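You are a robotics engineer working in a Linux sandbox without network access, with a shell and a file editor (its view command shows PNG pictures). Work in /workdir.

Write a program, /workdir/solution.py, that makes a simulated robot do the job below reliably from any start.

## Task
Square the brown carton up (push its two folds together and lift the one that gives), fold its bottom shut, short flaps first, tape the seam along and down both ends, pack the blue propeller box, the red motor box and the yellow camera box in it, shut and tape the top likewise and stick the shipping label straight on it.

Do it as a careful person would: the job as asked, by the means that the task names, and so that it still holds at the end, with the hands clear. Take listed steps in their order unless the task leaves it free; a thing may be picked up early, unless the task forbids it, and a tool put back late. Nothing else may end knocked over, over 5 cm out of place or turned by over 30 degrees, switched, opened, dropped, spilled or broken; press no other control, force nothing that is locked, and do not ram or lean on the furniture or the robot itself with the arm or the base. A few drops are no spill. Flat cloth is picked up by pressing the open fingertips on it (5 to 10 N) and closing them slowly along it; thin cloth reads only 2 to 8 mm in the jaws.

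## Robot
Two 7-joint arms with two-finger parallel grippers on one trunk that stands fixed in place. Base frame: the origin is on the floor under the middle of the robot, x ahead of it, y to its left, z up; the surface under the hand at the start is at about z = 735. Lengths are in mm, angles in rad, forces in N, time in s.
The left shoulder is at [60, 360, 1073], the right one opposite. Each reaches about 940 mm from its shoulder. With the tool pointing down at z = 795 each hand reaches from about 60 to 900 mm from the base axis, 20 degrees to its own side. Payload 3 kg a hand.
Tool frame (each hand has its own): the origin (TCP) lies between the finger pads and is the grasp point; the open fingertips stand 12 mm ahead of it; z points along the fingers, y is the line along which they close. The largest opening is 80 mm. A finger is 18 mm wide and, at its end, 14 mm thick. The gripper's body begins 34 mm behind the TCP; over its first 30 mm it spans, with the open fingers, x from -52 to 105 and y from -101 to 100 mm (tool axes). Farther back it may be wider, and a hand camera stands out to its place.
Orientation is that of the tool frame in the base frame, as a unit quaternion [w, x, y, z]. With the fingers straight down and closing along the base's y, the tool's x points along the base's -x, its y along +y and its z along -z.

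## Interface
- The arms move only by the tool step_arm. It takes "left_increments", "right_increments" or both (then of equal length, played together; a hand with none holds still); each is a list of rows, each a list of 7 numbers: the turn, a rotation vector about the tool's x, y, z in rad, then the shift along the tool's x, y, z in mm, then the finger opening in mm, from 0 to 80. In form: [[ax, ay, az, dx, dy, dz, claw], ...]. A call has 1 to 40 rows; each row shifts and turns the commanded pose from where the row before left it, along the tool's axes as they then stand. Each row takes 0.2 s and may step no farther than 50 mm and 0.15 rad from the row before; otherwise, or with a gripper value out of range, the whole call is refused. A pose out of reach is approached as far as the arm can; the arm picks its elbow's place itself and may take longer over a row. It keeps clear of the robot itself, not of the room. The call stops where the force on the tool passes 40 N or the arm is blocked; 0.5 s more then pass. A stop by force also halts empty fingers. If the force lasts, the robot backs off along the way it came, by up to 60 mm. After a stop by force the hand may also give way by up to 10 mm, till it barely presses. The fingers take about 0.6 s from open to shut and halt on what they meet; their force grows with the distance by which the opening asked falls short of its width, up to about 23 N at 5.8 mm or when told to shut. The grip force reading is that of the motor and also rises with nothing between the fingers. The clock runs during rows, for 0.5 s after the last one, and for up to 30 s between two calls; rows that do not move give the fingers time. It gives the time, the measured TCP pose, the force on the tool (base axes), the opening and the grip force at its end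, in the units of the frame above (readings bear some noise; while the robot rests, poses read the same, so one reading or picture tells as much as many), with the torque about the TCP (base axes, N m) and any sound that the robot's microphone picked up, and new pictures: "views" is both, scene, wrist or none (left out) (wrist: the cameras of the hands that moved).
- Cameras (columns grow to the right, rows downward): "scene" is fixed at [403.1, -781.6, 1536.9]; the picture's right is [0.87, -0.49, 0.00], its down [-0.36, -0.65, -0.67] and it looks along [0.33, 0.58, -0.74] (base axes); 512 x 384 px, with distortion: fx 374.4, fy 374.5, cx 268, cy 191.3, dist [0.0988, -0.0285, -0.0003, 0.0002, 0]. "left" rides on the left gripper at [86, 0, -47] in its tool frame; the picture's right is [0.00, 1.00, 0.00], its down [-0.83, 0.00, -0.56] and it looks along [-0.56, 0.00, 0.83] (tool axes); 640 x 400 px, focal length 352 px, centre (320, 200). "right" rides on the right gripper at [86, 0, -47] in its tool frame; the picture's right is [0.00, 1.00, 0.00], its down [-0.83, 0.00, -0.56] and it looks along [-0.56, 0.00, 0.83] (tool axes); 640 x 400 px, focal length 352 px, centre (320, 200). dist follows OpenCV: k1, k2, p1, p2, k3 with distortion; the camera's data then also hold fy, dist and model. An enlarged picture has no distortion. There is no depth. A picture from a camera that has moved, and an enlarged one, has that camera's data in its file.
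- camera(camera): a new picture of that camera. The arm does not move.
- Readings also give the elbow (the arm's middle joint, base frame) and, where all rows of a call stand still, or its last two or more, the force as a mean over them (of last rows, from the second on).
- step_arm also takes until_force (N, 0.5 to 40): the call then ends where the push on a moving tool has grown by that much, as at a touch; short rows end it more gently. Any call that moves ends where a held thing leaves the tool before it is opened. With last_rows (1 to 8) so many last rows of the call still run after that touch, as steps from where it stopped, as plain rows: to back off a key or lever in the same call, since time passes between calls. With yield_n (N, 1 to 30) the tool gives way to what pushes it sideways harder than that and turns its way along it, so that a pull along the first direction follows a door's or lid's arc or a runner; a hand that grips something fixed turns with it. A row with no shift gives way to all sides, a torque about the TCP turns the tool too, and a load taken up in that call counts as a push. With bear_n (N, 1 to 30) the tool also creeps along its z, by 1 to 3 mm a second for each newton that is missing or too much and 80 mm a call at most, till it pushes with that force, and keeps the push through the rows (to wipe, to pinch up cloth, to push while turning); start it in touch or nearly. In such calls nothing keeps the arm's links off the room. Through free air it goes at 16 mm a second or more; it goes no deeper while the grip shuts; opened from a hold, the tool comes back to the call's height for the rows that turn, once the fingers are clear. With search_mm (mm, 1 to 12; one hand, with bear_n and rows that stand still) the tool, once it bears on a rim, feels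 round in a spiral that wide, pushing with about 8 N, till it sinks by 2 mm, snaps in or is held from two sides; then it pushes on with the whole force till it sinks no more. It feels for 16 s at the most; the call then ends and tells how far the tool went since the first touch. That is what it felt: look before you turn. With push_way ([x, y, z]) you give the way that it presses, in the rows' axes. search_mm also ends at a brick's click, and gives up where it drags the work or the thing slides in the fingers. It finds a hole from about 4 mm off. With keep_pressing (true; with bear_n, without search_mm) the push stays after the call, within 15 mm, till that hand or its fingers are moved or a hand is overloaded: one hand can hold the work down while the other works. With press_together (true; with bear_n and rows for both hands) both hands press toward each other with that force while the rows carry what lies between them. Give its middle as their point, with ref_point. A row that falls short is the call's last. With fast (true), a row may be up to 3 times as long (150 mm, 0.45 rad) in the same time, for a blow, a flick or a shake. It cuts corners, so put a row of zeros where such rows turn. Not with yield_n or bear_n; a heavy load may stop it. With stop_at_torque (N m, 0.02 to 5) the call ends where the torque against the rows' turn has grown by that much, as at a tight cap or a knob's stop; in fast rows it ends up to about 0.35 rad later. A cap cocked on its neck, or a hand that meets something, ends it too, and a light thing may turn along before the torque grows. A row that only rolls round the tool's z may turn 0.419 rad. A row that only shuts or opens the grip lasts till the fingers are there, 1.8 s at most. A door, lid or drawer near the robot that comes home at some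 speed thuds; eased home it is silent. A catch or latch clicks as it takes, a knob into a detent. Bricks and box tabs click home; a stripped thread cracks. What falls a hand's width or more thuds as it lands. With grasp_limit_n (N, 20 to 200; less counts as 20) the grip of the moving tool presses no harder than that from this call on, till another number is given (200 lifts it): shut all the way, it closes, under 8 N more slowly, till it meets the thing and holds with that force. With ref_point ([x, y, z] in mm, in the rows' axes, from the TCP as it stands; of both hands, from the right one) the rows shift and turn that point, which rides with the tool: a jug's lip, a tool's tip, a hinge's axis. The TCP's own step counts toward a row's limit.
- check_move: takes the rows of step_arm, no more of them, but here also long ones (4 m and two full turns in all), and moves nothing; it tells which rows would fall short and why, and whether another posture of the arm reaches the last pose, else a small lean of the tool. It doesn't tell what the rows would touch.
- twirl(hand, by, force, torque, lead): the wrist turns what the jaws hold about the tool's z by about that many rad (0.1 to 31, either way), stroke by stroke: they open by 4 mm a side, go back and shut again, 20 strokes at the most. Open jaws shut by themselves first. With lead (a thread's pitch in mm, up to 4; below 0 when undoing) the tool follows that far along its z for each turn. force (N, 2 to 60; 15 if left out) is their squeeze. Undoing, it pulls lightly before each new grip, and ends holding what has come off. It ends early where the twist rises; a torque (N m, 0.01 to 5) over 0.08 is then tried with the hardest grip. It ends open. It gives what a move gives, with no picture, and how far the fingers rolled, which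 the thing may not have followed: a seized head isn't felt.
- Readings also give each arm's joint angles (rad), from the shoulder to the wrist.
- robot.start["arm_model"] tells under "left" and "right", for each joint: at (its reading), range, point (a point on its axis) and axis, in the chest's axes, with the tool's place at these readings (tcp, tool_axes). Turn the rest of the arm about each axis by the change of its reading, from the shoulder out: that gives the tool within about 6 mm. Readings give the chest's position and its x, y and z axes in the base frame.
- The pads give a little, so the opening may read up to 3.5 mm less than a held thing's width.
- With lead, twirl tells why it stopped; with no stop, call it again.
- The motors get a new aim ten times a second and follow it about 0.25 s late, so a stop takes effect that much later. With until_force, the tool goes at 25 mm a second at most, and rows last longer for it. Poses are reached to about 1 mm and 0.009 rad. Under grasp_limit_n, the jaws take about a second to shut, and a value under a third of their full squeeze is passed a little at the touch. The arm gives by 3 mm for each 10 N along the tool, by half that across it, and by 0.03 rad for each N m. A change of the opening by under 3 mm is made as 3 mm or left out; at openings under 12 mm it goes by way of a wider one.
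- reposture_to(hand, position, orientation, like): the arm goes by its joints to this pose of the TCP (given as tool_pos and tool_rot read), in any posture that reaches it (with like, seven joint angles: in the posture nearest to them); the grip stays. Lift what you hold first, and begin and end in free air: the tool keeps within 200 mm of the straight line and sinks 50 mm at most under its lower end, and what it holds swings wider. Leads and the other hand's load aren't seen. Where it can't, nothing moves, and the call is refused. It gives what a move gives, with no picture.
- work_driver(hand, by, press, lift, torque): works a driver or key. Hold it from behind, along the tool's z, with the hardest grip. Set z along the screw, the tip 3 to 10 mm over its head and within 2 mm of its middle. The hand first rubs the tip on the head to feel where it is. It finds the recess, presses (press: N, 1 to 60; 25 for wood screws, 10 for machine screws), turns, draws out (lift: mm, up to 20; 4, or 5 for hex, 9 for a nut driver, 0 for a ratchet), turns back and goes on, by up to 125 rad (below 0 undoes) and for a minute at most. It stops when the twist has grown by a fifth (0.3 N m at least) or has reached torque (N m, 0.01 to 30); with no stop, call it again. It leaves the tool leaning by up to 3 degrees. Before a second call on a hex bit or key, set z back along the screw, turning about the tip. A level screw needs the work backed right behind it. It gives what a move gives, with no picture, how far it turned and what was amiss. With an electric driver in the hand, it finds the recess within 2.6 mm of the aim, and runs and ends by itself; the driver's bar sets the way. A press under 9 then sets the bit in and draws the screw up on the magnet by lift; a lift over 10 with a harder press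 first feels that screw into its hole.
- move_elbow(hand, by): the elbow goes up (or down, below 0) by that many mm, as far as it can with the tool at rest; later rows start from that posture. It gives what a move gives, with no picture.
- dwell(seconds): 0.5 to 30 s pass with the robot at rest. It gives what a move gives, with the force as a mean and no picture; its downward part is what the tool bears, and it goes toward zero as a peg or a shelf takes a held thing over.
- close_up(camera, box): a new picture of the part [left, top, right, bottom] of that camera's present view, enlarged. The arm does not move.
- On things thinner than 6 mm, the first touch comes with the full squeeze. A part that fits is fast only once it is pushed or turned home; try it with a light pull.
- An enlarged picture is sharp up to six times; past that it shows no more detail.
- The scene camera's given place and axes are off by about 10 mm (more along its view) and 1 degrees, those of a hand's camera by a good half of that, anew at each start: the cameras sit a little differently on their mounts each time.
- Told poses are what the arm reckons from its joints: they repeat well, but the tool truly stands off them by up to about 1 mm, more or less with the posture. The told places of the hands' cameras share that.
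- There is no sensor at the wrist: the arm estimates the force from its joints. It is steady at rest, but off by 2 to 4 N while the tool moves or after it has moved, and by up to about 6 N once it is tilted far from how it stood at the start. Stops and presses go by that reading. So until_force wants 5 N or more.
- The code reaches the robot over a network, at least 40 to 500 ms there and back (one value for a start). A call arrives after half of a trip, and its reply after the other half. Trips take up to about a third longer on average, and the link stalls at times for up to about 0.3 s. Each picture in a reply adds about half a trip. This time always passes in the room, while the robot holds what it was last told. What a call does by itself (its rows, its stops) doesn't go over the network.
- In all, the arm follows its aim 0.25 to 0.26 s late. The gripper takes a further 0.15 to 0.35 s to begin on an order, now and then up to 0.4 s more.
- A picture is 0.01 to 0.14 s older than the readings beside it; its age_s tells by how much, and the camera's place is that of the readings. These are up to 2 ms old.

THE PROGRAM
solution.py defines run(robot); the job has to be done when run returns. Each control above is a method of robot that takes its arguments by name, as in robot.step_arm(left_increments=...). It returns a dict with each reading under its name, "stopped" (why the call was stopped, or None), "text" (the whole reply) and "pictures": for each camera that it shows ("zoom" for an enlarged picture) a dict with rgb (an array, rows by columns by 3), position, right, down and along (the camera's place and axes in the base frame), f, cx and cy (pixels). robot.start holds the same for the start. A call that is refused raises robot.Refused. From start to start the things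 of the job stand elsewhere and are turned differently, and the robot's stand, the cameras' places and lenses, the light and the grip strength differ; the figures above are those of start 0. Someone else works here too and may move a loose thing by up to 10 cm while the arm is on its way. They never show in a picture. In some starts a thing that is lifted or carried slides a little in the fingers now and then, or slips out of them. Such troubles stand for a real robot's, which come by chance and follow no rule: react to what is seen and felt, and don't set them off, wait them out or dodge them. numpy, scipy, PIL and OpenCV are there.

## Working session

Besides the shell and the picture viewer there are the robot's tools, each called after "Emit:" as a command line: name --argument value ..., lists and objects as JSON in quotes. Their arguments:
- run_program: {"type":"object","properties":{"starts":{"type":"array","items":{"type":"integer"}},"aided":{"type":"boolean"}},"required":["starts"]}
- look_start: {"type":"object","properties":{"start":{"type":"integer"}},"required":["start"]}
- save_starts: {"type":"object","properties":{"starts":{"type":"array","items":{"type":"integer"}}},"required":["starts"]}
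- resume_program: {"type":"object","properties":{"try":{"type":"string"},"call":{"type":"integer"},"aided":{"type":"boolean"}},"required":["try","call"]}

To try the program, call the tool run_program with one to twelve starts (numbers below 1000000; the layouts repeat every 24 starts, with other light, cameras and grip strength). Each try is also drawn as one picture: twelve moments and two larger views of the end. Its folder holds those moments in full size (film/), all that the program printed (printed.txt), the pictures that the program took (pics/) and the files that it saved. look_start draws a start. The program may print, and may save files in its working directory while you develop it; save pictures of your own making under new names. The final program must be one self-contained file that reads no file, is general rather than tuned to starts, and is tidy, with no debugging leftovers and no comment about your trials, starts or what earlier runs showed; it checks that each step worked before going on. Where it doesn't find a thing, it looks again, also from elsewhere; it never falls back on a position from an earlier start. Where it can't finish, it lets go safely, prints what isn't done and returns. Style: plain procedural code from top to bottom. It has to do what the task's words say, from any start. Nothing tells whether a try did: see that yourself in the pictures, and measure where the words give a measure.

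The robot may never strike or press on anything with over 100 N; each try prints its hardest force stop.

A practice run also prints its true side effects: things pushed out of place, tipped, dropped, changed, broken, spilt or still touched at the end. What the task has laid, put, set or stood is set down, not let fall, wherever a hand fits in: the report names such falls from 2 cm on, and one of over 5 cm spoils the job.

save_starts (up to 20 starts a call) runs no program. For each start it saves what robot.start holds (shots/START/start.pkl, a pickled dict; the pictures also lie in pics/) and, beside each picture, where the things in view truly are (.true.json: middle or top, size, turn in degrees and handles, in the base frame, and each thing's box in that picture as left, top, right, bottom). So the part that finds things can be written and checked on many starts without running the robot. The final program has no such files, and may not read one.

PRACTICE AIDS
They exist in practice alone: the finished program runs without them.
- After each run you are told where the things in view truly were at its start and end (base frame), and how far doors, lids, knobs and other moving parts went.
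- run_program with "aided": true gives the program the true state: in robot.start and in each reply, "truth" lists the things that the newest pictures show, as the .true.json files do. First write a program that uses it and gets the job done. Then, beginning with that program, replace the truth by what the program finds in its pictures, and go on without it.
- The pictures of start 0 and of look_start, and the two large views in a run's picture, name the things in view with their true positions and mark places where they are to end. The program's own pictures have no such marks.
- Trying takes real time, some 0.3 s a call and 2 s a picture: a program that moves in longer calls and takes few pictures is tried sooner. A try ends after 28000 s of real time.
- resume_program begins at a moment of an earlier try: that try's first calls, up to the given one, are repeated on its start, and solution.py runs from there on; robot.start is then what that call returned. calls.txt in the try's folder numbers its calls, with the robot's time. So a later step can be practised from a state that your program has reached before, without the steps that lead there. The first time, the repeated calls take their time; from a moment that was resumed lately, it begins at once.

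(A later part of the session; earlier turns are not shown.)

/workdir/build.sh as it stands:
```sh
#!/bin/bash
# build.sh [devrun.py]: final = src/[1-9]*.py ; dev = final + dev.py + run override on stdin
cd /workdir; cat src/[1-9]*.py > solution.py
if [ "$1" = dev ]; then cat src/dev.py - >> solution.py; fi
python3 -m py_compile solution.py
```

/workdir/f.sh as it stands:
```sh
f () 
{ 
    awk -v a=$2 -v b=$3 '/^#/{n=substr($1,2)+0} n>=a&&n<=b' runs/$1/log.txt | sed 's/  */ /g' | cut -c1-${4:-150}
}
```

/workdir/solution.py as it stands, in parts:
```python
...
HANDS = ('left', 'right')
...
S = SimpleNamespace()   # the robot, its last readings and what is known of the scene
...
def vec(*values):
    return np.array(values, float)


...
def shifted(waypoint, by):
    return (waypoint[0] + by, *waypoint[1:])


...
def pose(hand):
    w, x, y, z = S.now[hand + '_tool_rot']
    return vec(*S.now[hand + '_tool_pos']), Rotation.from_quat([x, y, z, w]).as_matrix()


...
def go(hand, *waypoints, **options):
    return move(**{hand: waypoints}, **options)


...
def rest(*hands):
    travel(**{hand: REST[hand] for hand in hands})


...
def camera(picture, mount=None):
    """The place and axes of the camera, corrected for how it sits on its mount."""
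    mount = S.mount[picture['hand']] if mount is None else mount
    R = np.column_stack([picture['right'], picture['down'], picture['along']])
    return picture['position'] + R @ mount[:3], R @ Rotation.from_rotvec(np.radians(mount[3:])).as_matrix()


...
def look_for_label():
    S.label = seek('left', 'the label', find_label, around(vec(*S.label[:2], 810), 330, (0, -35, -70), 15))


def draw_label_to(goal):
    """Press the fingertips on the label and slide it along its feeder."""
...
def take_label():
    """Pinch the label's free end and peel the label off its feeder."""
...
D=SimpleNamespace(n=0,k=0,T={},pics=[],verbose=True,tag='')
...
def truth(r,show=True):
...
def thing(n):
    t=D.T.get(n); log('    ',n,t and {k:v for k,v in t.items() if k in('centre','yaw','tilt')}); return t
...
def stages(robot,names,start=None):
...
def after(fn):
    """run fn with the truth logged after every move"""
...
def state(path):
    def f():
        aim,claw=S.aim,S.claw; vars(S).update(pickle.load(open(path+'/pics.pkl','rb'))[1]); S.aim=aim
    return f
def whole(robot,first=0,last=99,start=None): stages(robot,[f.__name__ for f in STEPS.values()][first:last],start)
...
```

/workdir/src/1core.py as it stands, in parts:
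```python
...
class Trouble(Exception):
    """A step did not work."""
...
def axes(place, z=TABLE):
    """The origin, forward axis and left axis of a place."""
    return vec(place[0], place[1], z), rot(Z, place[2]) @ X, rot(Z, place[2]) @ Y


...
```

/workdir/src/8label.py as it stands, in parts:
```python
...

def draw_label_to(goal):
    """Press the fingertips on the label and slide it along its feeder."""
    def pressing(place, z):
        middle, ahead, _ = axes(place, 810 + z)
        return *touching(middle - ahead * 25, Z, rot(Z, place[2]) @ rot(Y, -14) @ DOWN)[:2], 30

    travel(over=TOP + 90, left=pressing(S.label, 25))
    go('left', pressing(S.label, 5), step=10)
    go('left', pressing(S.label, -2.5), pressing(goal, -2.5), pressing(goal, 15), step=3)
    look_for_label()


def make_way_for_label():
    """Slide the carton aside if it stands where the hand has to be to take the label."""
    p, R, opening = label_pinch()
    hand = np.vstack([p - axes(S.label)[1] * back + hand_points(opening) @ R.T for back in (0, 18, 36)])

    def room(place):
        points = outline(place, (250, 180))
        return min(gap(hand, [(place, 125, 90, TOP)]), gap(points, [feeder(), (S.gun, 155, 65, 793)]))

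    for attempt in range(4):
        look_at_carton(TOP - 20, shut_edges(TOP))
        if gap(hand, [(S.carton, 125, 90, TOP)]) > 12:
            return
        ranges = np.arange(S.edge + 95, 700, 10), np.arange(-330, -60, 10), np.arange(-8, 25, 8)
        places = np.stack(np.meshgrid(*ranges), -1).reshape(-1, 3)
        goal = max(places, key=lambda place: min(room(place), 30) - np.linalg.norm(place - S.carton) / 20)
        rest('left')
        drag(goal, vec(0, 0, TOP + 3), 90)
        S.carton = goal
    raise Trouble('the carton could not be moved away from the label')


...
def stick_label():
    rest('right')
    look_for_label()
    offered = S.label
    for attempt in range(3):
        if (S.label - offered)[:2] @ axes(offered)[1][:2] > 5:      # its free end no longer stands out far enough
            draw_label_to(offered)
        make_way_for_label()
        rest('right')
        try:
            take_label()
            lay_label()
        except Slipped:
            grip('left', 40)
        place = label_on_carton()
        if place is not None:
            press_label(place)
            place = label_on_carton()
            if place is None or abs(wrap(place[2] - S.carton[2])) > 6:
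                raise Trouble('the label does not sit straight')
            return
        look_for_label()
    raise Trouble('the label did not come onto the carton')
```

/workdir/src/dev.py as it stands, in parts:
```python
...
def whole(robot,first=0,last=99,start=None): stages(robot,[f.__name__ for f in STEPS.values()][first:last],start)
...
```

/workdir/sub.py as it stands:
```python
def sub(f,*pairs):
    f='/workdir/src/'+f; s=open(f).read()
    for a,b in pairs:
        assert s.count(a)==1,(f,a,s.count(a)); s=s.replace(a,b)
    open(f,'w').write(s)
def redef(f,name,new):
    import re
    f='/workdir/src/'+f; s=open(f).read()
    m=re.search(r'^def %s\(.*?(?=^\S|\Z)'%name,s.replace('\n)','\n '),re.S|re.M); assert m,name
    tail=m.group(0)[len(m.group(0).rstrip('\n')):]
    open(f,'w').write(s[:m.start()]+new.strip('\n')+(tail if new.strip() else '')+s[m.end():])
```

```bash
cd /workdir; cat src/6seal.py src/7pack.py
```

```text
# ---------------------------------------------------------------- shutting and taping

SIDES = {'left': 1, 'right': -1}


def on_long_flap(hand, top, angle, arm, pitch, face=1):
    """Shut fingertips on the outer (or, with face -1, inner) face of the long flap on the hand's side."""
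    middle, _, left = axes(S.carton, top - 2)
    out = left * SIDES[hand]
    normal = face * (out * cos(angle) + Z * sin(angle))
    point = middle + out * 86.5 + arm * (Z * cos(angle) - out * sin(angle)) + 2 * normal
    azimuth = min(S.carton[2], 12) - 90 if hand == 'left' else S.carton[2] + 90
    return touching(point, normal, pointing(azimuth, pitch))


def reach_across(goals, height, posture='across'):
    """Bring both hands from their own sides to their goals, with the left arm in a posture that suits."""
    middle, _, left = axes(S.carton, height)
    reposture((np.minimum(middle + left * 210, (660, 400, height)), *goals['left'][1:]), POSTURES[posture])
    travel(over=height - 60, **goals)


def short_flaps_are_down(top, spread):
    """Look into the carton: folded short flaps are much lighter than the gap between them."""
    look_at_carton(top - 20, standing_edges(top, spread))
    picture = photograph('right')
    points = placed(S.carton[None], grid(vec(-54, 54, -26, 26), np.arange(40, 70, 3.), top - 4).reshape(-1, 3))[0]
    light = sample(shades(picture).mean(2), project(picture, points)).reshape(4, -1).mean(1)
    return min(light[:2] - light[2:]) > .27


def fold_long_flaps(top, spread):
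    """Crease both long flaps from the sides, right down, so that they spring back no more than half way."""
    def arcs(*angles):
        return {hand: [on_long_flap(hand, top, angle, 58, 32) for angle in angles] for hand in HANDS}

    if not short_flaps_are_down(top, spread):
        raise Trouble('the short flaps did not stay down')
    reach_across({hand: back_off(path[0], 45) for hand, path in arcs(-spread - 12).items()}, top + 190)
    move(**arcs(-spread - 12), step=15)
    move(**arcs(*np.linspace(-spread, 85, 9)), step=10)
    move(**{hand: [shifted(path[0], -Z * 13)] for hand, path in arcs(85).items()}, step=4)
    move(**{hand: path + [back_off(path[-1], 70)] for hand, path in arcs(65, 40).items()}, step=15)


def hold_shut(top):
    """Press both long flaps shut near one end with the left hand's open fingers, and see where the seam lies."""
    def pressing(z, opening):
        middle, ahead, _ = axes(S.carton, top + z + 12)
        return middle - ahead * 85, rot(Z, S.carton[2]) @ DOWN, opening

    travel(over=top + 110, right=viewpoint(vec(*S.carton[:2], top - 20), 400, S.carton[2] + 90, 15))
    reposture(shifted(pressing(140, 80), axes(S.carton)[2] * 110), POSTURES['down'])
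    for attempt in range(3):
        look_at_carton(top - 20, standing_edges(top, -42), shut_edges(top), here=True)
        go('left', pressing(130, 80), pressing(80, 80))
        go('left', pressing(30, 80), pressing(22, 40), step=6)
        if not go('left', pressing(-9, 40), step=6, until_force=35) and pose('left')[0][2] < top + 16:
            return look_at_carton(top - 20, shut_edges(top), here=True)
        go('left', pressing(130, 40), step=20)
    raise Trouble('the long flaps would not go shut')


def on_gun(middle, u, w, opening=0):
    """The right hand's grip on the tape gun whose nose points along u and whose roll stands out along w.

    The hand leans back so far that the handle's end bears on it and the heavy nose cannot droop.
    """
    return middle - u * 40 - w * 17, rot(w, -18.5) @ frame(-np.cross(u, w), -u), opening


def rolling(point, ahead, tilt, lean=0):
    """The grip that puts the gun's roller at a point, nose down, its handle tilted back from 'ahead' and leant left."""
    up = rot(ahead, -lean) @ Z
    u, w = ahead * sin(tilt) - up * cos(tilt), ahead * cos(tilt) + up * sin(tilt)
    return on_gun(point - u * 141.5 + w * 50.5, u, w)


def at_gun_rest(place, opening=0):
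    return on_gun(*axes(place, 764), opening)


def look_for_gun():
    """Look where the gun was last, and then over the right of the table."""
    views = around(vec(*S.gun[:2], 780) - X * 40, 330, lean=12)
    views += [viewpoint(vec(S.edge + 200, y, TABLE), 480, spin) for y, spin in ((-550, 0), (-350, 60), (-750, -45))]
    S.gun = seek('right', 'the tape gun', find_gun, views)


def room_at_gun(p, R, opening):
    """How well the right hand clears the carton in a pose, stays within its reach and within the range of its wrist."""
    twist = wrap(lean_and_spin(R)[1] - bearing(p - SHOULDER['right']) - 45)
    clearance = gap(p + hand_points(opening) @ R.T, [(S.carton, 125, 92, S.top + 10)])
    return min(clearance - 4, 785 - reach('right', p, R), 140 - abs(twist))


def draw_gun_home():
    """Press the fingertips on the hub of a gun that cannot be taken as it lies, and slide it toward its home."""
    def pressing(share, spin, lean):
        place = S.gun + vec(*S.gun_home[:2] - S.gun[:2], np.clip(wrap(S.gun_home[2] - S.gun[2]), -70, 70)) * share
        hub = placed(place[None], vec(35, 10, 788)[None])[0, 0]
        outward = np.cross(Z, unit((hub - SHOULDER['right']) * (1, 1, 0)))
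        return *touching(hub, Z, rot(outward, -lean) @ rot(Z, spin + place[2]) @ DOWN)[:2], 40

    shares = np.linspace(0, 1, 7)
    ways = [[pressing(share, spin, lean) for share in shares] for spin in range(0, 360, 15) for lean in (0, 15)]
    way = max(ways, key=lambda way: min(room_at_gun(*stop) for stop in way))
    if room_at_gun(*way[0]) < -3:
        raise Trouble('the tape gun is out of reach')
    travel(over=S.top + 60, right=shifted(way[0], Z * 30))
    go('right', way[0], step=6)
    go('right', *way, shifted(way[-1], Z * 40), step=12)


def take_gun():
    """Pick the gun up by its handle; False if the hand does not get at it where it lies."""
    for attempt in range(4):
        if room_at_gun(*at_gun_rest(S.gun, 80)) < 0:
            return False
        travel(over=900, right=shifted(at_gun_rest(S.gun, 80), Z * 75))
        if confirm_gun(photograph('right')):
            go('right', shifted(at_gun_rest(S.gun, 60), Z * 40))
            if not go('right', at_gun_rest(S.gun, 60), step=12, until_force=12) and 18 < grip('right', 0) < 26:
                go('right', shifted(at_gun_rest(S.gun), Z * 45), step=15)
                return True
            grip('right', 60)
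            go('right', shifted(S.aim['right'], Z * 100))
        look_for_gun()
    raise Trouble('the tape gun could not be picked up')


def put_gun_back():
    S.gun = S.gun_home
    place = at_gun_rest(S.gun)
    go('right', *swing('right', S.aim['right'], shifted(place, Z * 45)),
       *[shifted(place, Z * z) for z in (20, 13, 7, 3, 1)])
    grip('right', 60)
    go('right', shifted(S.aim['right'], Z * 130))


def steadying(place, top):
    """The left hand's open fingertips on the shut carton, beside the seam and clear of the gun at the near end."""
    middle, ahead, left = axes(place, top)
    return *touching(middle + ahead * 30 + left * 34, Z, rot(Z, place[2] - 90) @ rot(Y, -14) @ DOWN)[:2], 80


def tape_seam(top):
    """Roll tape up the far end, along the seam and down the near end, and cut it."""
    middle, ahead, left = axes(S.carton, top)

    def roller(x, z, tilt, y=0, lean=0):
        nose = ahead * sin(tilt) - Z * cos(tilt)
        return rolling(middle + ahead * x + left * y + Z * z + nose * deeper, ahead, tilt, lean)

    end, deeper = 123.3, 0
    far, near = (-53, -60) if top == BOTTOM else (-48, -49)     # how far down the ends the roller goes
    go('right', roller(end, 815 - top, 42, -300, 22), roller(end + 30, far, 22, -155, 4), roller(end + 30, far, 8),
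       *[roller(end + out, far, 8) for out in (22, 16, 12, 8, 4, 0, -3, -5, -5)])
    go('right', roller(end - 9, -25, 8), roller(end - 10, -5, 8), step=4)
    go('right', roller(end - 10, 8, 8), roller(end - 10, 19, 8),
       roller(end - 24, 19, 8), roller(end - 24, 7, 8), step=4)
    for _ in range(2):      # the arm gives by 6.5 mm when the roller presses as it should
        deeper += 6.5 - (pose('right')[0] - S.aim['right'][0])[2]
        go('right', roller(end - 24, 7, 8), step=4)
    go('right', roller(end - 55, 7, 8), step=6)
    holder = steadying(S.carton, top)
    go('left', shifted(S.aim['left'], Z * 18), shifted(S.aim['left'], Z * 35 - ahead * 20 + left * 40),
       shifted(S.aim['left'], Z * 50 + left * 230), step=25)
    go('right', roller(40, 6, 12), roller(-13, 6, 25), roller(-63, 6, 40),
       roller(20 - end, 5, 50), roller(10 - end, 5, 55), step=8)
    travel(over=top + 70, left=shifted(holder, Z * 15))
    go('left', shifted(holder, -Z * 10), step=5)
    go('right', roller(-end - 10, 5, 60), roller(-end - 14, 0, 70), roller(-end - 14, -8, 85), step=5, turn=4)
    go('right', roller(-end + 1, -8, 85), roller(-end + 1, -8, 85), step=4)
    go('right', roller(-end + 1, near, 85), step=5)
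    go('right', roller(-end - 4, near, 60), roller(-end - 4, near, 38), step=10, turn=4)
    away = [(-end - 30, near, 44), (-end - 36, near + 10, 40, -160), (20, 815 - top, 42, -300, 22)]
    move(right=[roller(*stop) for stop in away] + [shifted(at_gun_rest(S.gun_home), Z * 45)],
         left=[shifted(holder, -Z * 10), shifted(holder, Z * 30 + left * 60), shifted(holder, Z * 90 + left * 200)])


def taping_place():
    """Where the carton will stand: on the table, clear of its neighbours and within reach of both hands."""
    needs = [grid(np.linspace(-125, 125, 11), vec(-95, 100), TABLE), grid(vec(125, 160), vec(-35, 0, 35), TABLE),
             grid(np.linspace(-102, 102, 7), vec(130, 170, 210), TABLE), grid(vec(-45, 45), vec(250, 300, 350), TABLE)]
    points = np.vstack([need.reshape(-1, 3) for need in needs])     # the carton, the gun's nose and the left hand

    def margins(place):
        middle, ahead, _ = axes(place, BOTTOM)
        p, R, _ = rolling(middle - ahead * 137, ahead, 80)
        return vec(place[0] - S.edge - 100, S.edge + 200 - place[0], place[1] - S.gun[1] - 290,
                   gap(placed(place[None], points)[0], [feeder()]) - 10,
                   np.linalg.norm(p - 207 * R[:, 2] - SHOULDER['right']) - 265,
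                   800 - reach('right', *rolling(middle + ahead * 160, ahead, 8)[:2]),
                   770 - reach('left', *steadying(place, BOTTOM)[:2]))

    places = np.stack(np.meshgrid(np.arange(580, 700, 6.), np.arange(-210, -80, 10.), np.arange(0, 29, 4.)), -1)
    return min(places.reshape(-1, 3),
               key=lambda place: np.exp(-margins(place) / 8).sum() + abs(place[2]) / 100 + abs(place[1] + 130) / 300)


def shows_tape(picture, origin, along, across, stretch):
    """Whether the middle of a face differs in colour from its sides all along a stretch."""
    points = origin + np.arange(*stretch, 6)[:, None, None] * along + vec(-40, -11, 11, 40)[:, None] * across
    colours = sample(cv2.GaussianBlur(shades(picture), (0, 0), 1.2), project(picture, points))
    contrast = np.linalg.norm(colours[:, 1:3].mean(1) - colours[:, ::3].mean(1), axis=1)
    return np.sum(contrast < .07) < 2


def is_taped(top):
    """Look at the seam and at both ends."""
    travel(over=top + 130, left=REST['left'], right=viewpoint(vec(*S.carton[:2], top - 20), 400, S.carton[2] + 90, 15))
    look_at_carton(top - 20, standing_edges(top, -42), shut_edges(top), here=True)
    middle, ahead, left = axes(S.carton, top)
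    taped = shows_tape(photograph('right'), middle, ahead, left, (-114, 115))
    for end, spin, lean in ((1, 180, 18), (-1, 0, 0)):
        R = rot(Z, S.carton[2] + spin) @ rot(Y, lean) @ DOWN
        travel(over=top + 110, right=(middle + ahead * end * 225 + Z * 130 - R @ vec(86, 0, -47), R, 80))
        taped &= shows_tape(photograph('right'), middle + ahead * end * 123, -Z, left, (9, 52))
    return taped


def free_right_hand():
    """After a mishap, put the gun back if it is still held; if it has slipped, it lies somewhere below the hand."""
    if S.claw['right'] == 0 and grip('right', 0) > 15:
        go('right', shifted(S.aim['right'], Z * 60))
        travel(over=S.top + 190, right=shifted(at_gun_rest(S.gun_home), Z * 45))
        put_gun_back()
    else:
        S.gun = vec(*(pose('right')[0] - pose('right')[1] @ X * 40)[:2], S.gun[2])
        grip('right', 80)


def tape(top):
    """Hold the long flaps shut and tape them, until the tape is seen to lie as it should."""
    S.top = top
    for attempt in range(5):
        hold_shut(top)
        look_for_gun()
        if S.gun_home is None:
            S.gun_home = S.gun
        try:
            if take_gun():
                tape_seam(top)
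                put_gun_back()
        except (Slipped, Blocked):
            free_right_hand()
        taped = is_taped(top)
        tidy_gun()
        if taped:
            return
    raise Trouble('the tape did not take')


def tidy_gun():
    """See that the gun lies where it was found."""
    for attempt in range(7):
        look_for_gun()
        if np.linalg.norm(S.gun[:2] - S.gun_home[:2]) < 20 and abs(wrap(S.gun[2] - S.gun_home[2])) < 12:
            return
        try:
            if take_gun():
                put_gun_back()
            else:
                draw_gun_home()
        except (Slipped, Blocked):
            free_right_hand()
    raise Trouble('the tape gun could not be put back')


# ---------------------------------------------------------------- turning over and packing

def turn_over():
    """Take the carton between both hands by its long walls and turn it end over end."""
    def holding(turn, place, z, clearance):
        middle, _, left = axes(place, z)
        ways = {}
        for hand, side in SIDES.items():
            R = rot(left, turn - 180) @ pointing(place[2] - 90 * side, -14 * cos(turn))
            ways[hand] = middle + left * side * (88.3 + clearance + 9 * abs(left @ R @ X)) - R @ Z * 12, R, 80
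        return ways

    def through(*stops, **options):
        move(**{hand: [holding(*stop)[hand] for stop in stops] for hand in HANDS}, **options)

    start, goal = S.carton, S.standing
    travel(over=1040, right=holding(180, start, 1040, 60)['right'])
    go('right', *[holding(turn, start, 1040, 60)['right'] for turn in range(150, -1, -30)])
    reach_across(holding(0, start, 1020, 45), 1080, 'across, rolled')
    through((0, start, 890, 22), (0, start, 851, 12))
    through((0, start, 851, -6), step=4)
    if (force('left') - force('right')) @ axes(start)[2] < 10:
        raise Trouble('the carton is not between the hands')
    S.carrying = True
    through((0, start, 915, -6), step=15)
    through(*[(turn, start + (goal - start) * turn / 180, 915, -6) for turn in range(15, 181, 15)], turn=6)
    through((180, goal, 822, -6), step=18)
    through((180, goal, 807, -6), (180, goal, 807, 8), step=4)
    S.carrying = False
    through((180, goal, 830, 40), (180, goal, 960, 60))
    S.carton, S.clear = goal.copy(), 985


def slide(goal, spread):
    """Take the upright carton by its right long flap, which is spread by this angle, and slide it to a place."""
    def pinching(place, arm, opening):
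        middle, ahead, left = axes(place, TOP - 1)
        R = rot(ahead, spread) @ rot(Z, place[2]) @ DOWN
        return middle - left * 86.5 - R @ Z * arm, R, opening

    start = S.carton
    travel(over=990, right=pinching(start, 120, 50))
    go('right', pinching(start, 66, 50), step=15)
    if not 1 < grip('right', 0) < 7:
        raise Trouble('the long flap was missed')
    go('right', *[pinching(start + (goal - start) * share, 66, 0) for share in np.linspace(0, 1, 7)], step=15, turn=5)
    grip('right', 40)
    go('right', pinching(goal, 125, 40))
    S.carton = goal.copy()


def spread_long_flaps():
    """Bend the long top flaps outward, so that a hand fits in between them."""
    def arcs(*angles):
        return {hand: [on_long_flap(hand, TOP, angle, 68, 45, -1) for angle in angles] for hand in HANDS}

    reach_across({hand: shifted(path[0], Z * 60) for hand, path in arcs(24).items()}, 1030)
    move(**arcs(24, 12, 0, -15, -30, -45, -60, -75, -88, -97), step=10)
    move(**{hand: path + [shifted(path[-1], Z * 70)] for hand, path in arcs(-70, -50, -30).items()}, step=15)
    rest('right')
    reposture((vec(*(axes(S.carton)[0] + axes(S.carton)[2] * 220)[:2], 1040), DOWN, 80), POSTURES['down'])


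# How far to the left of the seam each box goes. The blue one lies across the floor and the others lie on it,
# so that all of them are clear of the short flaps' sweep.
PACKING = {'blue': 0, 'red': 38, 'yellow': -42}


def shows_inside(picture, colour, z):
    """Whether a box's colour shows within the carton's walls."""
    points = placed(S.carton[None], grid(np.arange(-110, 110, 3.), np.arange(-80, 80, 3.), z).reshape(-1, 3))[0]
    pixels = project(picture, points)
    seen = sample(colour_mask(picture, colour), pixels) * in_view(picture, pixels)
    return seen.sum() * 9 > 400


def lower_in(colour, hold, top):
    """Set the held box down in the carton, its top at this height; False if something stays in its way."""
    middle, _, left = axes(S.carton)
    p, R = held_at(vec(*(middle + left * PACKING[colour])[:2], S.carton[2] + 90), top, hold)
    travel(over=S.clear, left=(vec(*p[:2], 965), R))
    for aside in (0, -7, 7):
        goal = p + left * aside - Z
        blocked = go('left', (vec(*goal[:2], S.aim['left'][0][2]), R), (goal, R), step=8, until_force=12)
        blocked = blocked and pose('left')[0][2] > p[2] + 12
        if not blocked:
            let_go(colour)
            break
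        go('left', shifted(S.aim['left'], Z * 15))
    go('left', (vec(*goal[:2], S.clear), R), step=25)
    return not blocked


def pack(colour, floor):
    """Put a box into the carton, on top of what reaches up to this floor, and tell how high it stands."""
    for attempt in range(6):
        put_aside(colour)
        try:
            hold = take_box(colour, True)
            top = floor + S.boxes[colour][1][2]
            if hold is None:
                continue
            look_at_carton(TOP, OPEN)
            rest('right')
            if not lower_in(colour, hold, top):
                set_down(colour, S.boxes[colour][0], hold)
                continue
        except Slipped:
            top = floor + BOXES[colour][2]
        travel(over=S.clear, left=viewpoint(vec(*S.carton[:2], TOP), 250, S.carton[2] - 45, 15))
        if shows_inside(photograph('left'), colour, floor + 30):
            del S.boxes[colour]
            return top
        look_for_box(colour)
    raise Trouble(f'the {colour} box could not be packed')


def pack_boxes():
    floor = pack('blue', 738.5)
    pack('red', floor)
    pack('yellow', floor)


def crease_top_short_flaps():
    """Fold both short flaps in, and pinch them against the end walls so that they spring back to a right angle."""
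    middle, ahead, _ = axes(S.carton, 847)

    def hands(*stops):
        """Each stop is how far out the hands stand, the height of the fingertips and their opening."""
        R = {hand: rot(Z, S.carton[2] - 90 * side) @ rot(Y, 8) @ DOWN for hand, side in SIDES.items()}
        return {hand: [(middle - ahead * side * out + Z * z, R[hand], opening) for out, z, opening in stops]
                for hand, side in SIDES.items()}

    reposture(hands((140, 160, 0))['right'][0], POSTURES['right elbow out'], 'right')
    travel(over=960, **{hand: path[0] for hand, path in hands((157, 110, 0)).items()})
    move(**hands((157, 62, 0)), step=20)
    move(**hands((135, 62, 0), (130, 59, 20), (128, 52, 43), (126, 42, 60),
                 (125.5, 30, 74), (125.5, 16, 80), (125.5, 3, 80)), step=4)
    move(**hands((125.5, -34, 80)), step=8)
    for out, opening in ((122, 60), (119, 40), (117, 26), (116.5, 14)):
        with suppress(Slipped):
            move(**hands(*[(out, -34, opening)] * 3))
    move(**hands((117, -34, 40), (120, -34, 70), (122, -34, 70), (125, 10, 70), (135, 50, 70), (140, 110, 70)), step=15)
```

```bash
cd /workdir; ./build.sh dev <<'E'
def run(robot):
    def t(): 
        r=S.robot.r.camera(camera='scene'); D.n+=1; truth(r,False); thing('shipping label')
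    def f():
        go('left', shifted(S.aim['left'], Z*60-X*30))
        rest('left')
        look_for_label(); t()
        after(lambda: draw_label_to(vec(834,176,-3))); t()
        take_label(); t()
    stages(robot,[f],'/workdir/runs/105_start40/mark_survey.pkl')
E
python3 - <<'E'
import re
s=open('/workdir/solution.py').read()
s=s.replace("    def f():\n        go('left', shifted(S.aim['left'], Z*60-X*30))","    def f():\n        S.aim={h:pose(h) for h in HANDS}; S.claw['left']=24\n        go('left', shifted(S.aim['left'], Z*60-X*30))")
open('/workdir/solution.py','w').write(s)
E
```

```text
(no output)
```

Emit:
resume_program --try "105_start40" --call 30 --aided true

```text
start 40: the program ran to its end; ended at 116 s after 28 calls; force stops 0; side effects: none; picture: runs/106_start40/film.png
truly, at the start (base frame, mm): brown carton middle [706.0, -152.0, 737.0], turned -94.0 degrees; blue propeller box middle [648.0, 326.0, 750.0], turned -60.0 degrees; brown carton inside top [661.0, -149.0, 823.0], turned -94.0 degrees; red motor box middle [661.0, 101.0, 752.0], turned -20.0 degrees; yellow camera box middle [586.0, 23.0, 752.0], turned 173.0 degrees; shipping label middle [834.0, 176.0, 810.0], turned -93.0 degrees; brown carton back bottom flap middle [600.0, -314.0, 747.0], turned to 0.0 degrees (shut 90.0, open 0.0); brown carton back wall middle [693.0, -321.0, 747.0], turned to 178.0 degrees (shut 90.0, open 0.0); brown carton front bottom flap middle [612.0, -145.0, 737.0], turned to 0.0 degrees (shut 90.0, open 0.0); brown carton left bottom flap middle [619.0, -110.0, 744.0], turned to 0.0 degrees (shut 90.0, open 0.0); brown carton left wall middle [708.0, -117.0, 744.0], turned to 2.0 degrees (shut 90.0, open 0.0);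 brown carton back top flap middle [787.0, -328.0, 747.0], turned to 0.0 degrees (shut 90.0, open 0.0); brown carton front top flap middle [799.0, -159.0, 737.0], turned to 0.0 degrees (shut 90.0, open 0.0); brown carton left top flap middle [798.0, -123.0, 744.0], turned to 0.0 degrees (shut 90.0, open 0.0); label feeder middle [860.0, 175.0, 772.0], turned -93.0 degrees
truly, at the end (base frame, mm): brown carton middle [706.0, -152.0, 737.0], turned -94.0 degrees; brown carton inside top [661.0, -149.0, 823.0], turned -94.0 degrees; red motor box middle [661.0, 101.0, 752.0], turned -20.0 degrees; yellow camera box middle [586.0, 23.0, 752.0], turned 173.0 degrees; shipping label middle [868.0, 175.0, 811.0], turned -93.0 degrees; label feeder middle [867.0, 175.0, 772.0], turned -93.0 degrees; brown carton right bottom flap middle [601.0, -350.0, 740.0], turned to -0.0 degrees (shut 90.0, open 0.0); brown carton back bottom flap middle [600.0, -314.0, 747.0], turned to 0.0 degrees (shut 90.0, open 0.0); brown carton right wall middle [691.0, -356.0, 740.0], turned to 2.0 degrees (shut 90.0, open 0.0); brown carton left top flap middle [798.0, -123.0, 744.0], turned to 0.0 degrees (shut 90.0, open 0.0); red tape gun middle [768.0, -534.0, 764.0], turned -15.0 degrees; brown carton left wall middle [708.0, -117.0, 744.0], turned to 2.0 degrees (shut 90.0, open 0.0); brown carton back wall middle [693.0, -321.0, 747.0], turned to 178.0 degrees (shut 90.0, open 0.0)
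truly, parts that move: brown carton back bottom flap turns from 90 (shut) to 0 (open) degrees: 0 at the start, 0 to 0 on the way, 0 at the end; brown carton back wall turns from 90 (shut) to 0 (open) degrees: 178 at the start, 178 to 178 on the way, 178 at the end; brown carton front bottom flap turns from 90 (shut) to 0 (open) degrees: 0 at the start, 0 to 0 on the way, 0 at the end; brown carton left bottom flap turns from 90 (shut) to 0 (open) degrees: 0 at the start, 0 to 0 on the way, 0 at the end; brown carton left wall turns from 90 (shut) to 0 (open) degrees: 2 at the start, 2 to 2 on the way, 2 at the end; brown carton back top flap turns from 90 (shut) to 0 (open) degrees: 0 at the start, 0 to 0 on the way, 0 at the end; brown carton front top flap turns from 90 (shut) to 0 (open) degrees: 0 at the start, 0 to 0 on the way, 0 at the end; brown carton left top flap turns from 90 (shut) to 0 (open) degrees: 0 at the start, 0 to 0 on the way, 0 at the end
```

```bash
cd /workdir; cat runs/106_start40/log.txt | sed 's/  */ /g' | cut -c1-200 | tail -50; cat runs/106_start40/printed.txt
```

```text
#11 l(747,179,898) e(0,0,0) F(-2,-1,1) g24 
#12 l(420,300,1090) e(0,0,0) F(-3,2,0) g80 
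#13 l(699,176,1022) e(0,0,0) F(-1,0,0) g80 
#14 l(419,300,1090) e(-1,0,0) F(-2,0,1) g80 
#15 l(420,300,1090) e(0,0,0) F(-2,0,1) g80 
#16 l(698,176,1067) e(278,-124,-23) F(0,1,0) g80 
#17 l(699,177,1022) e(0,1,0) F(-2,1,1) g80 
 shipping label {'centre': [860.0, 175.0, 810.0], 'yaw': -93.0, 'tilt': 0}
#20 l(834,177,849) e(0,1,0) F(-2,0,0) g30 
 T (706,-152,737,-94,0) lW=2
#22 l(833,177,829) e(0,1,0) F(-2,0,-1) g30 
 T
#24 l(806,178,839) e(-1,1,0) F(-2,1,0) g30 
 T
#26 l(726,175,1023) e(0,0,0) F(-1,1,-1) g80 
 T
 shipping label {'centre': [860.0, 175.0, 810.0], 'yaw': -93.0, 'tilt': 0}
#30 l(726,175,1022) e(0,1,0) F(-1,1,-1) g56 
#31 l(718,182,1020) e(-8,7,-2) F(-2,1,4) g56 
#32 l(781,178,831) e(-1,0,0) F(-4,0,4) g56 
#33 l(816,176,830) e(-1,0,0) F(-3,0,1) g56 
#34 l(810,176,833) e(-2,-1,-2) F(-6,3,-3) g6 
#35 l(773,179,934) e(-1,0,1) F(-3,1,2) g0 
#36 l(773,179,968) e(-1,0,1) F(-2,0,1) g0 
#37 l(795,240,966) e(-1,1,1) F(0,0,1) g0 
 shipping label {'centre': [868.0, 175.0, 811.0], 'yaw': -93.0, 'tilt': 0}
```

```bash
cd /workdir; python3 - <<'E'
from sub import *
s=open('src/8label.py').read()
a=s.index('def draw_label_to'); b=s.index('def make_way_for_label')
s=s[:a]+s[b:]
s=s.replace("""    offered = S.label
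    for attempt in range(3):
        if (S.label - offered)[:2] @ axes(offered)[1][:2] > 5:      # its free end no longer stands out far enough
            draw_label_to(offered)
""","""    offered = S.label
    for attempt in range(3):
        if (S.label - offered)[:2] @ axes(offered)[1][:2] > 16:
            raise Trouble('the label has no free end any more')
""")
open('src/8label.py','w').write(s)
E
./build.sh dev <<'E'
def run(robot): whole(robot)
E
. f.sh; grep -n "==" runs/102_start50/log.txt; tail -45 runs/102_start50/log.txt | sed 's/  */ /g' | cut -c1-220
```

```text
6:== survey call 10 t=12
24:== clear_the_table call 29 t=68
49:== square_carton call 55 t=130
83:== fold_bottom call 89 t=223
129:== tape_bottom call 138 t=343
168:== open_top call 175 t=448
218:== pack_boxes call 229 t=586
253:== fold_top call 264 t=670
299:== tape_top call 313 t=790
#363 l(545,-91,867) e(-1,0,0) F(2,0,-1) g0 
#364 l(544,-91,868) e(-1,0,0) F(2,0,-1) g24 
#365 l(506,-106,867) e(-1,1,0) F(1,1,-1) g24 
#366 l(571,-79,930) e(-2,0,0) F(1,1,-1) g43 
#367 l(572,-79,970) e(0,0,0) F(2,1,-2) g43 r(705,-218,915) e(0,-1,0) F(1,-1,-1) g0 
#368 l(420,300,1091) e(0,0,1) F(0,2,-1) g80 r(669,-287,1083) e(-1,0,1) F(1,-2,-1) g80 
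 look q0.79 n1 (599,-118,23) err (-1,1,0)
#371 l(716,158,1022) e(0,-1,-1) F(1,1,-1) g80 
#373 r(671,-287,1083) e(0,0,1) F(2,-2,-1) g80 
 look q0.78 n1 (599,-117,23) err (-1,1,0)
#375 r(517,-518,1092) e(-3,2,2) F(1,0,-2) g80 
#376 r(520,-520,1090) e(0,0,0) F(1,0,-1) g80 
#377 l(716,158,1022) e(0,-1,0) F(1,1,-1) g56 
#378 l(717,147,1020) e(1,-13,-2) F(1,1,0) g56 
#379 l(781,152,830) e(0,0,0) F(2,2,-1) g56 
#380 l(816,156,830) e(0,0,0) F(2,2,-2) g56 
#381 l(812,156,833) e(0,0,-1) F(-2,1,-7) g6 
#382 l(772,152,934) e(0,0,1) F(3,1,-2) g0 
#383 l(773,153,968) e(0,1,0) F(0,1,0) g0 
#384 l(785,199,966) e(0,0,1) F(2,2,-1) g0 
#385 l(785,200,1020) e(0,1,0) F(1,2,1) g0 
#386 l(572,-80,1020) e(-213,-279,0) F(2,2,-2) g0 
#387 r(682,-162,875) e(0,0,0) F(1,-1,0) g0 
#388 r(520,-520,1090) e(0,0,0) F(0,0,-2) g0 
#389 r(521,-520,1090) e(1,0,0) F(0,0,-1) g0 
#390 r(682,-162,965) e(162,358,-125) F(-1,0,0) g0 
#391 r(682,-162,874) e(0,0,0) F(0,0,1) g0 
#392 r(682,-162,854) e(0,0,6) F(-6,-2,12) g0 
#393 l(570,-80,930) e(-2,0,0) F(2,2,-1) g0 
#394 l(544,-90,868) e(-3,0,1) F(0,1,-2) g0 
#395 l(545,-91,867) e(-2,0,0) F(1,3,-2) g24 
#396 l(506,-107,869) e(-2,0,2) F(0,1,0) g24 
#397 l(572,-79,931) e(-1,0,1) F(1,1,-1) g43 
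#398 l(572,-79,971) e(-1,0,1) F(1,1,-2) g43 r(704,-217,915) e(-1,0,0) F(0,0,-1) g0 
#399 l(419,300,1090) e(-1,0,0) F(0,1,-2) g80 r(669,-287,1083) e(-1,0,1) F(0,-2,-1) g80 
#400 r(671,-287,1082) e(1,0,-1) F(0,-2,-1) g80 
 look q0.76 n1 (600,-119,23) err (-1,0,1)
FAIL Trouble('the label did not come onto the carton') [('stick_label', 1658)]
 q [-0.19 -0.62 0.32 2.58 0.2 1.17 -0.01] [ 0.39 0.27 -0.39 1.7 0.36 1.31 -2.07]
 snap s01
 T (637,-199,787,-158,90) btF=90 ltF=92 lW=88
letting go
#404 l(419,300,1090) e(0,0,0) F(0,1,-2) g80 r(671,-287,1081) e(0,0,0) F(0,-2,-1) g80 
#405 l(419,300,1161) e(0,0,0) F(0,0,-2) g80 r(678,-304,1149) e(0,-1,0) F(1,-2,-2) g80 
#406 l(420,300,1091) e(0,0,1) F(0,-1,0) g80 r(519,-521,1089) e(-1,-1,-1) F(-2,0,-1) g80 
```

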